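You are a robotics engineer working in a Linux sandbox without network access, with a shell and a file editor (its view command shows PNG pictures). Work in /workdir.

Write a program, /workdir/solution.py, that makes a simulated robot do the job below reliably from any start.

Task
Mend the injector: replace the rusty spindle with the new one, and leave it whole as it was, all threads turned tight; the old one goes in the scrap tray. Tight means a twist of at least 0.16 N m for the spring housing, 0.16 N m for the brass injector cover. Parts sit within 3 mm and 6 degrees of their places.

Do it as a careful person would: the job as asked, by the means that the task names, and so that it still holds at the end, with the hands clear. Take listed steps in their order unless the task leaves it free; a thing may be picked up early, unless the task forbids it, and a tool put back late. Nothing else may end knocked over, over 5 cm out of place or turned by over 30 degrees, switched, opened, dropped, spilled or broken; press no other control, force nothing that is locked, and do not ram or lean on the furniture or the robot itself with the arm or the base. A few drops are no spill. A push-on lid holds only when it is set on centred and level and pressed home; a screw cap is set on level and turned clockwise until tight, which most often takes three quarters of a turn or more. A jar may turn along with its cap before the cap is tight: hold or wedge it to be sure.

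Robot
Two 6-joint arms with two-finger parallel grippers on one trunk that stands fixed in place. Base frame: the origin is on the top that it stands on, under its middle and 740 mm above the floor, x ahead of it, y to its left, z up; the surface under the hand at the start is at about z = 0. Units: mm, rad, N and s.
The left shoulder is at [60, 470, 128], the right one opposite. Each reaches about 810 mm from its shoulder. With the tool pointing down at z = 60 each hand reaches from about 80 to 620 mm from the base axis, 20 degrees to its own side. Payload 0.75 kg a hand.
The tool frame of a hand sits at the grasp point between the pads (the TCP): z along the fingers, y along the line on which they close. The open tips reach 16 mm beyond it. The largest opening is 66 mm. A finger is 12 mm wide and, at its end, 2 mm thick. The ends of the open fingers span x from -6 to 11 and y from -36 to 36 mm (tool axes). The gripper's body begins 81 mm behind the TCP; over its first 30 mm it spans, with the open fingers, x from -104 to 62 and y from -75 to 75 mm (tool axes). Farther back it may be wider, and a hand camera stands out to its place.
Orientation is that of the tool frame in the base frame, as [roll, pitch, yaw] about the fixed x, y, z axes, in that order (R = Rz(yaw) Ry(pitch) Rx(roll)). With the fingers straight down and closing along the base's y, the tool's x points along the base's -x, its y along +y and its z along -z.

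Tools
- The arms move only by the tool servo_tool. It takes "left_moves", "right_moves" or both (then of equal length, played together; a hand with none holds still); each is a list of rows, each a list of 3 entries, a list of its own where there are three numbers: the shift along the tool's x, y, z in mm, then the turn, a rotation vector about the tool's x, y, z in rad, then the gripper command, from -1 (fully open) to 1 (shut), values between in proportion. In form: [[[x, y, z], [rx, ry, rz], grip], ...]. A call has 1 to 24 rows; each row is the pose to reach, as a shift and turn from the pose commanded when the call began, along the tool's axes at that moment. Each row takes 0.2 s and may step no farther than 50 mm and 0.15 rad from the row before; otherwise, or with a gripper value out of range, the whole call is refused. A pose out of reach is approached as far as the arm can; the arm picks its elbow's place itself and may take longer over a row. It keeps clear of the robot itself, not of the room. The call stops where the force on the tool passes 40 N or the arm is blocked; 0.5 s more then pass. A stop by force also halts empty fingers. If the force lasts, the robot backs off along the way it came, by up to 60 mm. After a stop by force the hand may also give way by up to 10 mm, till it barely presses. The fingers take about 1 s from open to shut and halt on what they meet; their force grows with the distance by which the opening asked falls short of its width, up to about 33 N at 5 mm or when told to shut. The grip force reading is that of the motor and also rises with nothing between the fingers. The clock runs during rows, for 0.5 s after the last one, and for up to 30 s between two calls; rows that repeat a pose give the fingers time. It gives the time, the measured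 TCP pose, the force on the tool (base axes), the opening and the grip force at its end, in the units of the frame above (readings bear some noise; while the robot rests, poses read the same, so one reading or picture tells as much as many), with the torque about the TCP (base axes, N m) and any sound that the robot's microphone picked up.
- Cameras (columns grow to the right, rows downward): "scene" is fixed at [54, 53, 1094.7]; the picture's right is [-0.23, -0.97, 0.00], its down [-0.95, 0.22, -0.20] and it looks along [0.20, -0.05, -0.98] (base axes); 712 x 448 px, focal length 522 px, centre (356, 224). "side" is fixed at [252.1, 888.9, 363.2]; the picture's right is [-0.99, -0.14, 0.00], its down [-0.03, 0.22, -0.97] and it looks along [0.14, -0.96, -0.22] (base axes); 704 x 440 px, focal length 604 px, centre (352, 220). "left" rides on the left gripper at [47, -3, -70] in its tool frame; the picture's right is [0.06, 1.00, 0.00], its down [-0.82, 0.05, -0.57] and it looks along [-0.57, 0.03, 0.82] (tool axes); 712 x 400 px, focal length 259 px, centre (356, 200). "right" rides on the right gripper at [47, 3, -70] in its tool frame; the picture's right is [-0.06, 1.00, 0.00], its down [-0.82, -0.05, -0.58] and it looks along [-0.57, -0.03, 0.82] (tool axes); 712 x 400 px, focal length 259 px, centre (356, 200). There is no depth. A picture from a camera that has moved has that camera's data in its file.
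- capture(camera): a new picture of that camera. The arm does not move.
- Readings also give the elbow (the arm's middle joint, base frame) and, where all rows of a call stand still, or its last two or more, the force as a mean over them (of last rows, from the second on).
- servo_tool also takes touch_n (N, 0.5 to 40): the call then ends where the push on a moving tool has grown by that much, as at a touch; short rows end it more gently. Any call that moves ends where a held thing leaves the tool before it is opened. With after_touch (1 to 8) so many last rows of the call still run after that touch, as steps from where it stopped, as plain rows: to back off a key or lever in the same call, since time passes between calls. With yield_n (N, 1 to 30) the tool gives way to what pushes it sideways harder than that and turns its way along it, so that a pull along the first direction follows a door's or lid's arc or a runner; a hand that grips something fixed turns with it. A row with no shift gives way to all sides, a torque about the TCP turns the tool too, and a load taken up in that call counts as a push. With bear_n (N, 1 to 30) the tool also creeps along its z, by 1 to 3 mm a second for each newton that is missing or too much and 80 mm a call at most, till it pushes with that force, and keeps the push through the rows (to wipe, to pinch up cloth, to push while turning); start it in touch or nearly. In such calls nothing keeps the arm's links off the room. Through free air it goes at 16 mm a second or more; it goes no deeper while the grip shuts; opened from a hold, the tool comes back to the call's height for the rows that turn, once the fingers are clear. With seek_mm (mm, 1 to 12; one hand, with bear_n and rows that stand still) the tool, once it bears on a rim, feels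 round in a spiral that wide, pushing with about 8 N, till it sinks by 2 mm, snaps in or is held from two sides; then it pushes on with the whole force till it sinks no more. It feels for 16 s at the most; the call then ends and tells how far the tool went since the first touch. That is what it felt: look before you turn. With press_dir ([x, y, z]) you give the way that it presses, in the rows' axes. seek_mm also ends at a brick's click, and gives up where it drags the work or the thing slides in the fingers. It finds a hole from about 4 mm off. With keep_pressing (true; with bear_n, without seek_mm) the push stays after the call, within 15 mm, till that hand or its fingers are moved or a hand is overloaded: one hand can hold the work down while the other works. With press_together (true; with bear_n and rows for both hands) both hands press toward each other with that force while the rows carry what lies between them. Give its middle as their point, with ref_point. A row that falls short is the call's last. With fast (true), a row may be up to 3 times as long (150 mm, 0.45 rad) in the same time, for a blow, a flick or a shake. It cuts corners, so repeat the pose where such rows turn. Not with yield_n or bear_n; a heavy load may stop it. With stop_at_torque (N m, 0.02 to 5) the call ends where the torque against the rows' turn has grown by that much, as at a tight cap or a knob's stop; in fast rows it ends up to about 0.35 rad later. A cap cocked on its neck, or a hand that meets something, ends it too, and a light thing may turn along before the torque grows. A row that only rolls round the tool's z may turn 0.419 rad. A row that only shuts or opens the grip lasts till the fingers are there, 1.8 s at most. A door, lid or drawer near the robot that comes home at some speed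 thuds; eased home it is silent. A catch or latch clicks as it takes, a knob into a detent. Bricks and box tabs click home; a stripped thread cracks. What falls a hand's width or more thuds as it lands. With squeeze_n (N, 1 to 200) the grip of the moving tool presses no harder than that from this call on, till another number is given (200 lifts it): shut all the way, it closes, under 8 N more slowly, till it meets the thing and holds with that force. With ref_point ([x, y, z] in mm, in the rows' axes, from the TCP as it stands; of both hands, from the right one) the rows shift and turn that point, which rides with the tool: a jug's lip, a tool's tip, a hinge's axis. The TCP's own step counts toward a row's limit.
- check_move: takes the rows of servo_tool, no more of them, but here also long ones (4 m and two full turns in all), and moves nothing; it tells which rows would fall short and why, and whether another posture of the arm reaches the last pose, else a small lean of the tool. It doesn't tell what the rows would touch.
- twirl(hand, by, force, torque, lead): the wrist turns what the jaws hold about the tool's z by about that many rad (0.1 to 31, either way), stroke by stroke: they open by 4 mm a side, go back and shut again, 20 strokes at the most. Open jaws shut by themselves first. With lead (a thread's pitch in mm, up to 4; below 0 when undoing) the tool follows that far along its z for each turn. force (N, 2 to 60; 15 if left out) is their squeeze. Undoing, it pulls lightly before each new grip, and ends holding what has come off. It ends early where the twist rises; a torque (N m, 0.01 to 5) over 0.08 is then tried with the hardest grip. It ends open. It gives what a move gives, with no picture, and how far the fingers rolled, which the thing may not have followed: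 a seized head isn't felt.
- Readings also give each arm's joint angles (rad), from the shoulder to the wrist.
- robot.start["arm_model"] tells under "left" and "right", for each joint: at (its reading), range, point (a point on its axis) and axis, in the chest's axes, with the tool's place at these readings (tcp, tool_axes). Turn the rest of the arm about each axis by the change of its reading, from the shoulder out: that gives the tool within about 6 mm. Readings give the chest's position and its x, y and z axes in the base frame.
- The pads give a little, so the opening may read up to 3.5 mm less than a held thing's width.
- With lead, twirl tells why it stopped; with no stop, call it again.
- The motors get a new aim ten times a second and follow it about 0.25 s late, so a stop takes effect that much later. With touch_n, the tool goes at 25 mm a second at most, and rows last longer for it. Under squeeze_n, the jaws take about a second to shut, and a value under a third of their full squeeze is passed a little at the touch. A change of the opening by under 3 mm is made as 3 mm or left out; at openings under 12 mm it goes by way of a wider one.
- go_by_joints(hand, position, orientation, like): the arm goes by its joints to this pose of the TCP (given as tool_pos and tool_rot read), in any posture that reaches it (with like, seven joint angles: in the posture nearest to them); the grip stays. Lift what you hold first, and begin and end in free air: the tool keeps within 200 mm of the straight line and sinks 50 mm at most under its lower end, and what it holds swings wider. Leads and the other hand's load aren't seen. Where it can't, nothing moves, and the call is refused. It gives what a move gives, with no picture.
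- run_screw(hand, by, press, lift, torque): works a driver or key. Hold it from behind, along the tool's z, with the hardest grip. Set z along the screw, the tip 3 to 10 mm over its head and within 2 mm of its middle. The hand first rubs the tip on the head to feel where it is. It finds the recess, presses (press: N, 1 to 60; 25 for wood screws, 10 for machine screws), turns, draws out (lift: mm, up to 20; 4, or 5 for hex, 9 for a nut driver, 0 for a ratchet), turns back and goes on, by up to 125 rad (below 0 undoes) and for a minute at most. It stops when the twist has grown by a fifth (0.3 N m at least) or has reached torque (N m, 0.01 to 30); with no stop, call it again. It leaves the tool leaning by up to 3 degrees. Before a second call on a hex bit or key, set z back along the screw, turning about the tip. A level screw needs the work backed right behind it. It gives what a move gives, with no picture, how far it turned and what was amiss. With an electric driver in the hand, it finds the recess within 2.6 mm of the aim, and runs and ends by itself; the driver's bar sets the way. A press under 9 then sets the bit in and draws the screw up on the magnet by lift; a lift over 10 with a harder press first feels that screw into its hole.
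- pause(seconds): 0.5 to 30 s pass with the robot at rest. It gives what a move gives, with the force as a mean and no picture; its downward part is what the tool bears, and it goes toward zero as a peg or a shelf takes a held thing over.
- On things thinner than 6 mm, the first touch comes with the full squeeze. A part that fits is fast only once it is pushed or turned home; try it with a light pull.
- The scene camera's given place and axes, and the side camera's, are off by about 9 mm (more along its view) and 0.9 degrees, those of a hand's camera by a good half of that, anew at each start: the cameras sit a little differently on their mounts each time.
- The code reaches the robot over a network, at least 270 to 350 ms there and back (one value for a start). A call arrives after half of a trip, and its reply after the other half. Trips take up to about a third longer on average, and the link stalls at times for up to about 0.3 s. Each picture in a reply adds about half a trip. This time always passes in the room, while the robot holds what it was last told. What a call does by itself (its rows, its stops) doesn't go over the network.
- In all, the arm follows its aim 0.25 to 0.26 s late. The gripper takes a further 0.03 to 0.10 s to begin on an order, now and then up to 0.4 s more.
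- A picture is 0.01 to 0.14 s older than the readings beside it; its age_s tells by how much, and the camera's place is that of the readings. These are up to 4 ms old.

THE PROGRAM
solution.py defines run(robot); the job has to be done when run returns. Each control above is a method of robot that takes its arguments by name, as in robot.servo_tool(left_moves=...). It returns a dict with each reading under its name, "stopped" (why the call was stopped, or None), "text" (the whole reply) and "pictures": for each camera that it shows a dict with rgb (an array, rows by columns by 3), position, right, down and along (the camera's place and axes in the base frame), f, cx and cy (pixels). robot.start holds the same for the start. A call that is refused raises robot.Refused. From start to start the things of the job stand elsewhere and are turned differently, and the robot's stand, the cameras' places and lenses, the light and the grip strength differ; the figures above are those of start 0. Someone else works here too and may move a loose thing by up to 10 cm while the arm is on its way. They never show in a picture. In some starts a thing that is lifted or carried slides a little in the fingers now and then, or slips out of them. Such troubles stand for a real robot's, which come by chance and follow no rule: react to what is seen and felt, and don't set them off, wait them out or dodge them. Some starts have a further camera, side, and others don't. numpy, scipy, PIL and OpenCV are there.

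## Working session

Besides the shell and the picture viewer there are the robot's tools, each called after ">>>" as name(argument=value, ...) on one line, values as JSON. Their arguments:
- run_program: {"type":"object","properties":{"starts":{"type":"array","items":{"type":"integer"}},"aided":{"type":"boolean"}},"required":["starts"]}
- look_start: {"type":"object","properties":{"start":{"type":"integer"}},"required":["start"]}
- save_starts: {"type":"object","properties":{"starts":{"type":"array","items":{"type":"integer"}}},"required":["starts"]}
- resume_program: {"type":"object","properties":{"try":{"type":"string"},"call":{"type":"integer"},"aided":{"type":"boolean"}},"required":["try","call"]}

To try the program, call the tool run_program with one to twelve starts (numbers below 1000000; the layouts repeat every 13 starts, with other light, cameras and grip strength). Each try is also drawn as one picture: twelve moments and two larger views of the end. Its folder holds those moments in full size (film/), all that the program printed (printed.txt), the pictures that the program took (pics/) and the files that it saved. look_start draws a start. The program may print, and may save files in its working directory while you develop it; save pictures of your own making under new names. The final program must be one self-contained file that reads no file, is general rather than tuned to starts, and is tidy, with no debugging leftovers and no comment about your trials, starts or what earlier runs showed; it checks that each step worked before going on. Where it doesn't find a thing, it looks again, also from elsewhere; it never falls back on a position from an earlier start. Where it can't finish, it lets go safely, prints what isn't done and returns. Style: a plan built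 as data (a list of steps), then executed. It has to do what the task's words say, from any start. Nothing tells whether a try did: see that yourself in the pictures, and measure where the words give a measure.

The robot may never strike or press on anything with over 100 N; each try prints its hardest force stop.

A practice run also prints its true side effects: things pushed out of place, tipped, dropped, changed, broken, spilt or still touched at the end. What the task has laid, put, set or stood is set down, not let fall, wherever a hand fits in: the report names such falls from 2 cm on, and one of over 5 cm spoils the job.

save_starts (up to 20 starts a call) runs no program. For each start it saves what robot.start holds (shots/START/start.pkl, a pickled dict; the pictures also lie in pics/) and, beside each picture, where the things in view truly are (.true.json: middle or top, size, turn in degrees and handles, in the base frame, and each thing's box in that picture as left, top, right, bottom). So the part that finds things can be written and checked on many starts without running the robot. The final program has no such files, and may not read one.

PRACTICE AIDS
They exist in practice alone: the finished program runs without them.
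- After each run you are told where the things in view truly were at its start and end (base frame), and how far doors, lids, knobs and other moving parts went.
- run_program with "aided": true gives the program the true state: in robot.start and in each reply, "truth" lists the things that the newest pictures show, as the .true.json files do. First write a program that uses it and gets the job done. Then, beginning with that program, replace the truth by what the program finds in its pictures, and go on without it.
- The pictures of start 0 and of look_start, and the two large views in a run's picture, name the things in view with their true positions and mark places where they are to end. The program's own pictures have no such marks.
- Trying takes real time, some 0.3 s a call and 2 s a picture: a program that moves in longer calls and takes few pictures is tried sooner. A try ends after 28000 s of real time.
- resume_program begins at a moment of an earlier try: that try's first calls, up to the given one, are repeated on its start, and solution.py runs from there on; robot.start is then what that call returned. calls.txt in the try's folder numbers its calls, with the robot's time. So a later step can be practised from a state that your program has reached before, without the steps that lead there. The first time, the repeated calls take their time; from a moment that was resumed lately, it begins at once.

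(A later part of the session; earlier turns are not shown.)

View /workdir/dev/s3002b.png

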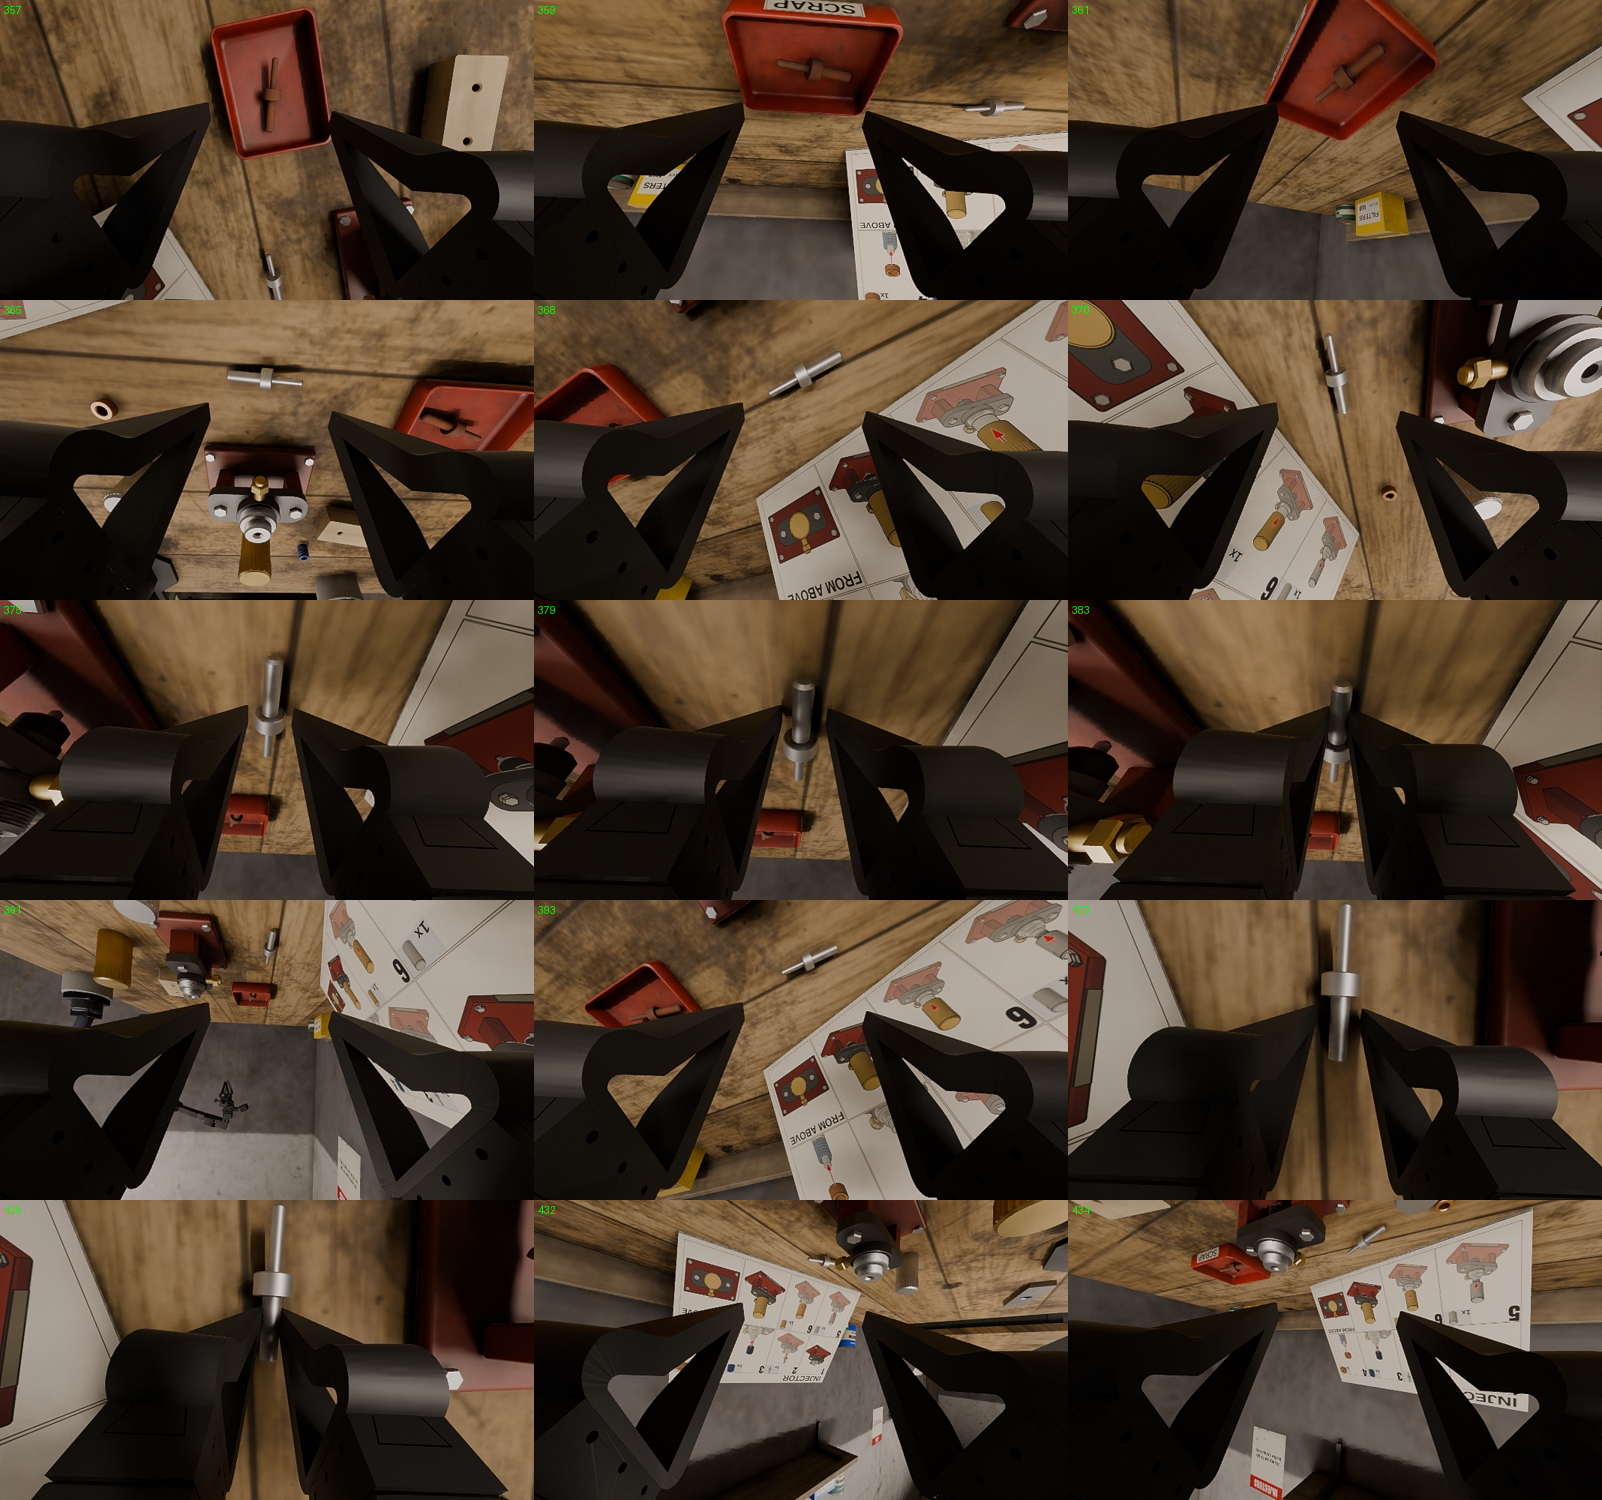

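```bash
cd /workdir; md5sum solution.py runs/050_start3006/solution.py dev/final_v9.py
```

```text
20fa1621a8e6598cd828dc88b328a3f8  solution.py
20fa1621a8e6598cd828dc88b328a3f8  runs/050_start3006/solution.py
20fa1621a8e6598cd828dc88b328a3f8  dev/final_v9.py
```

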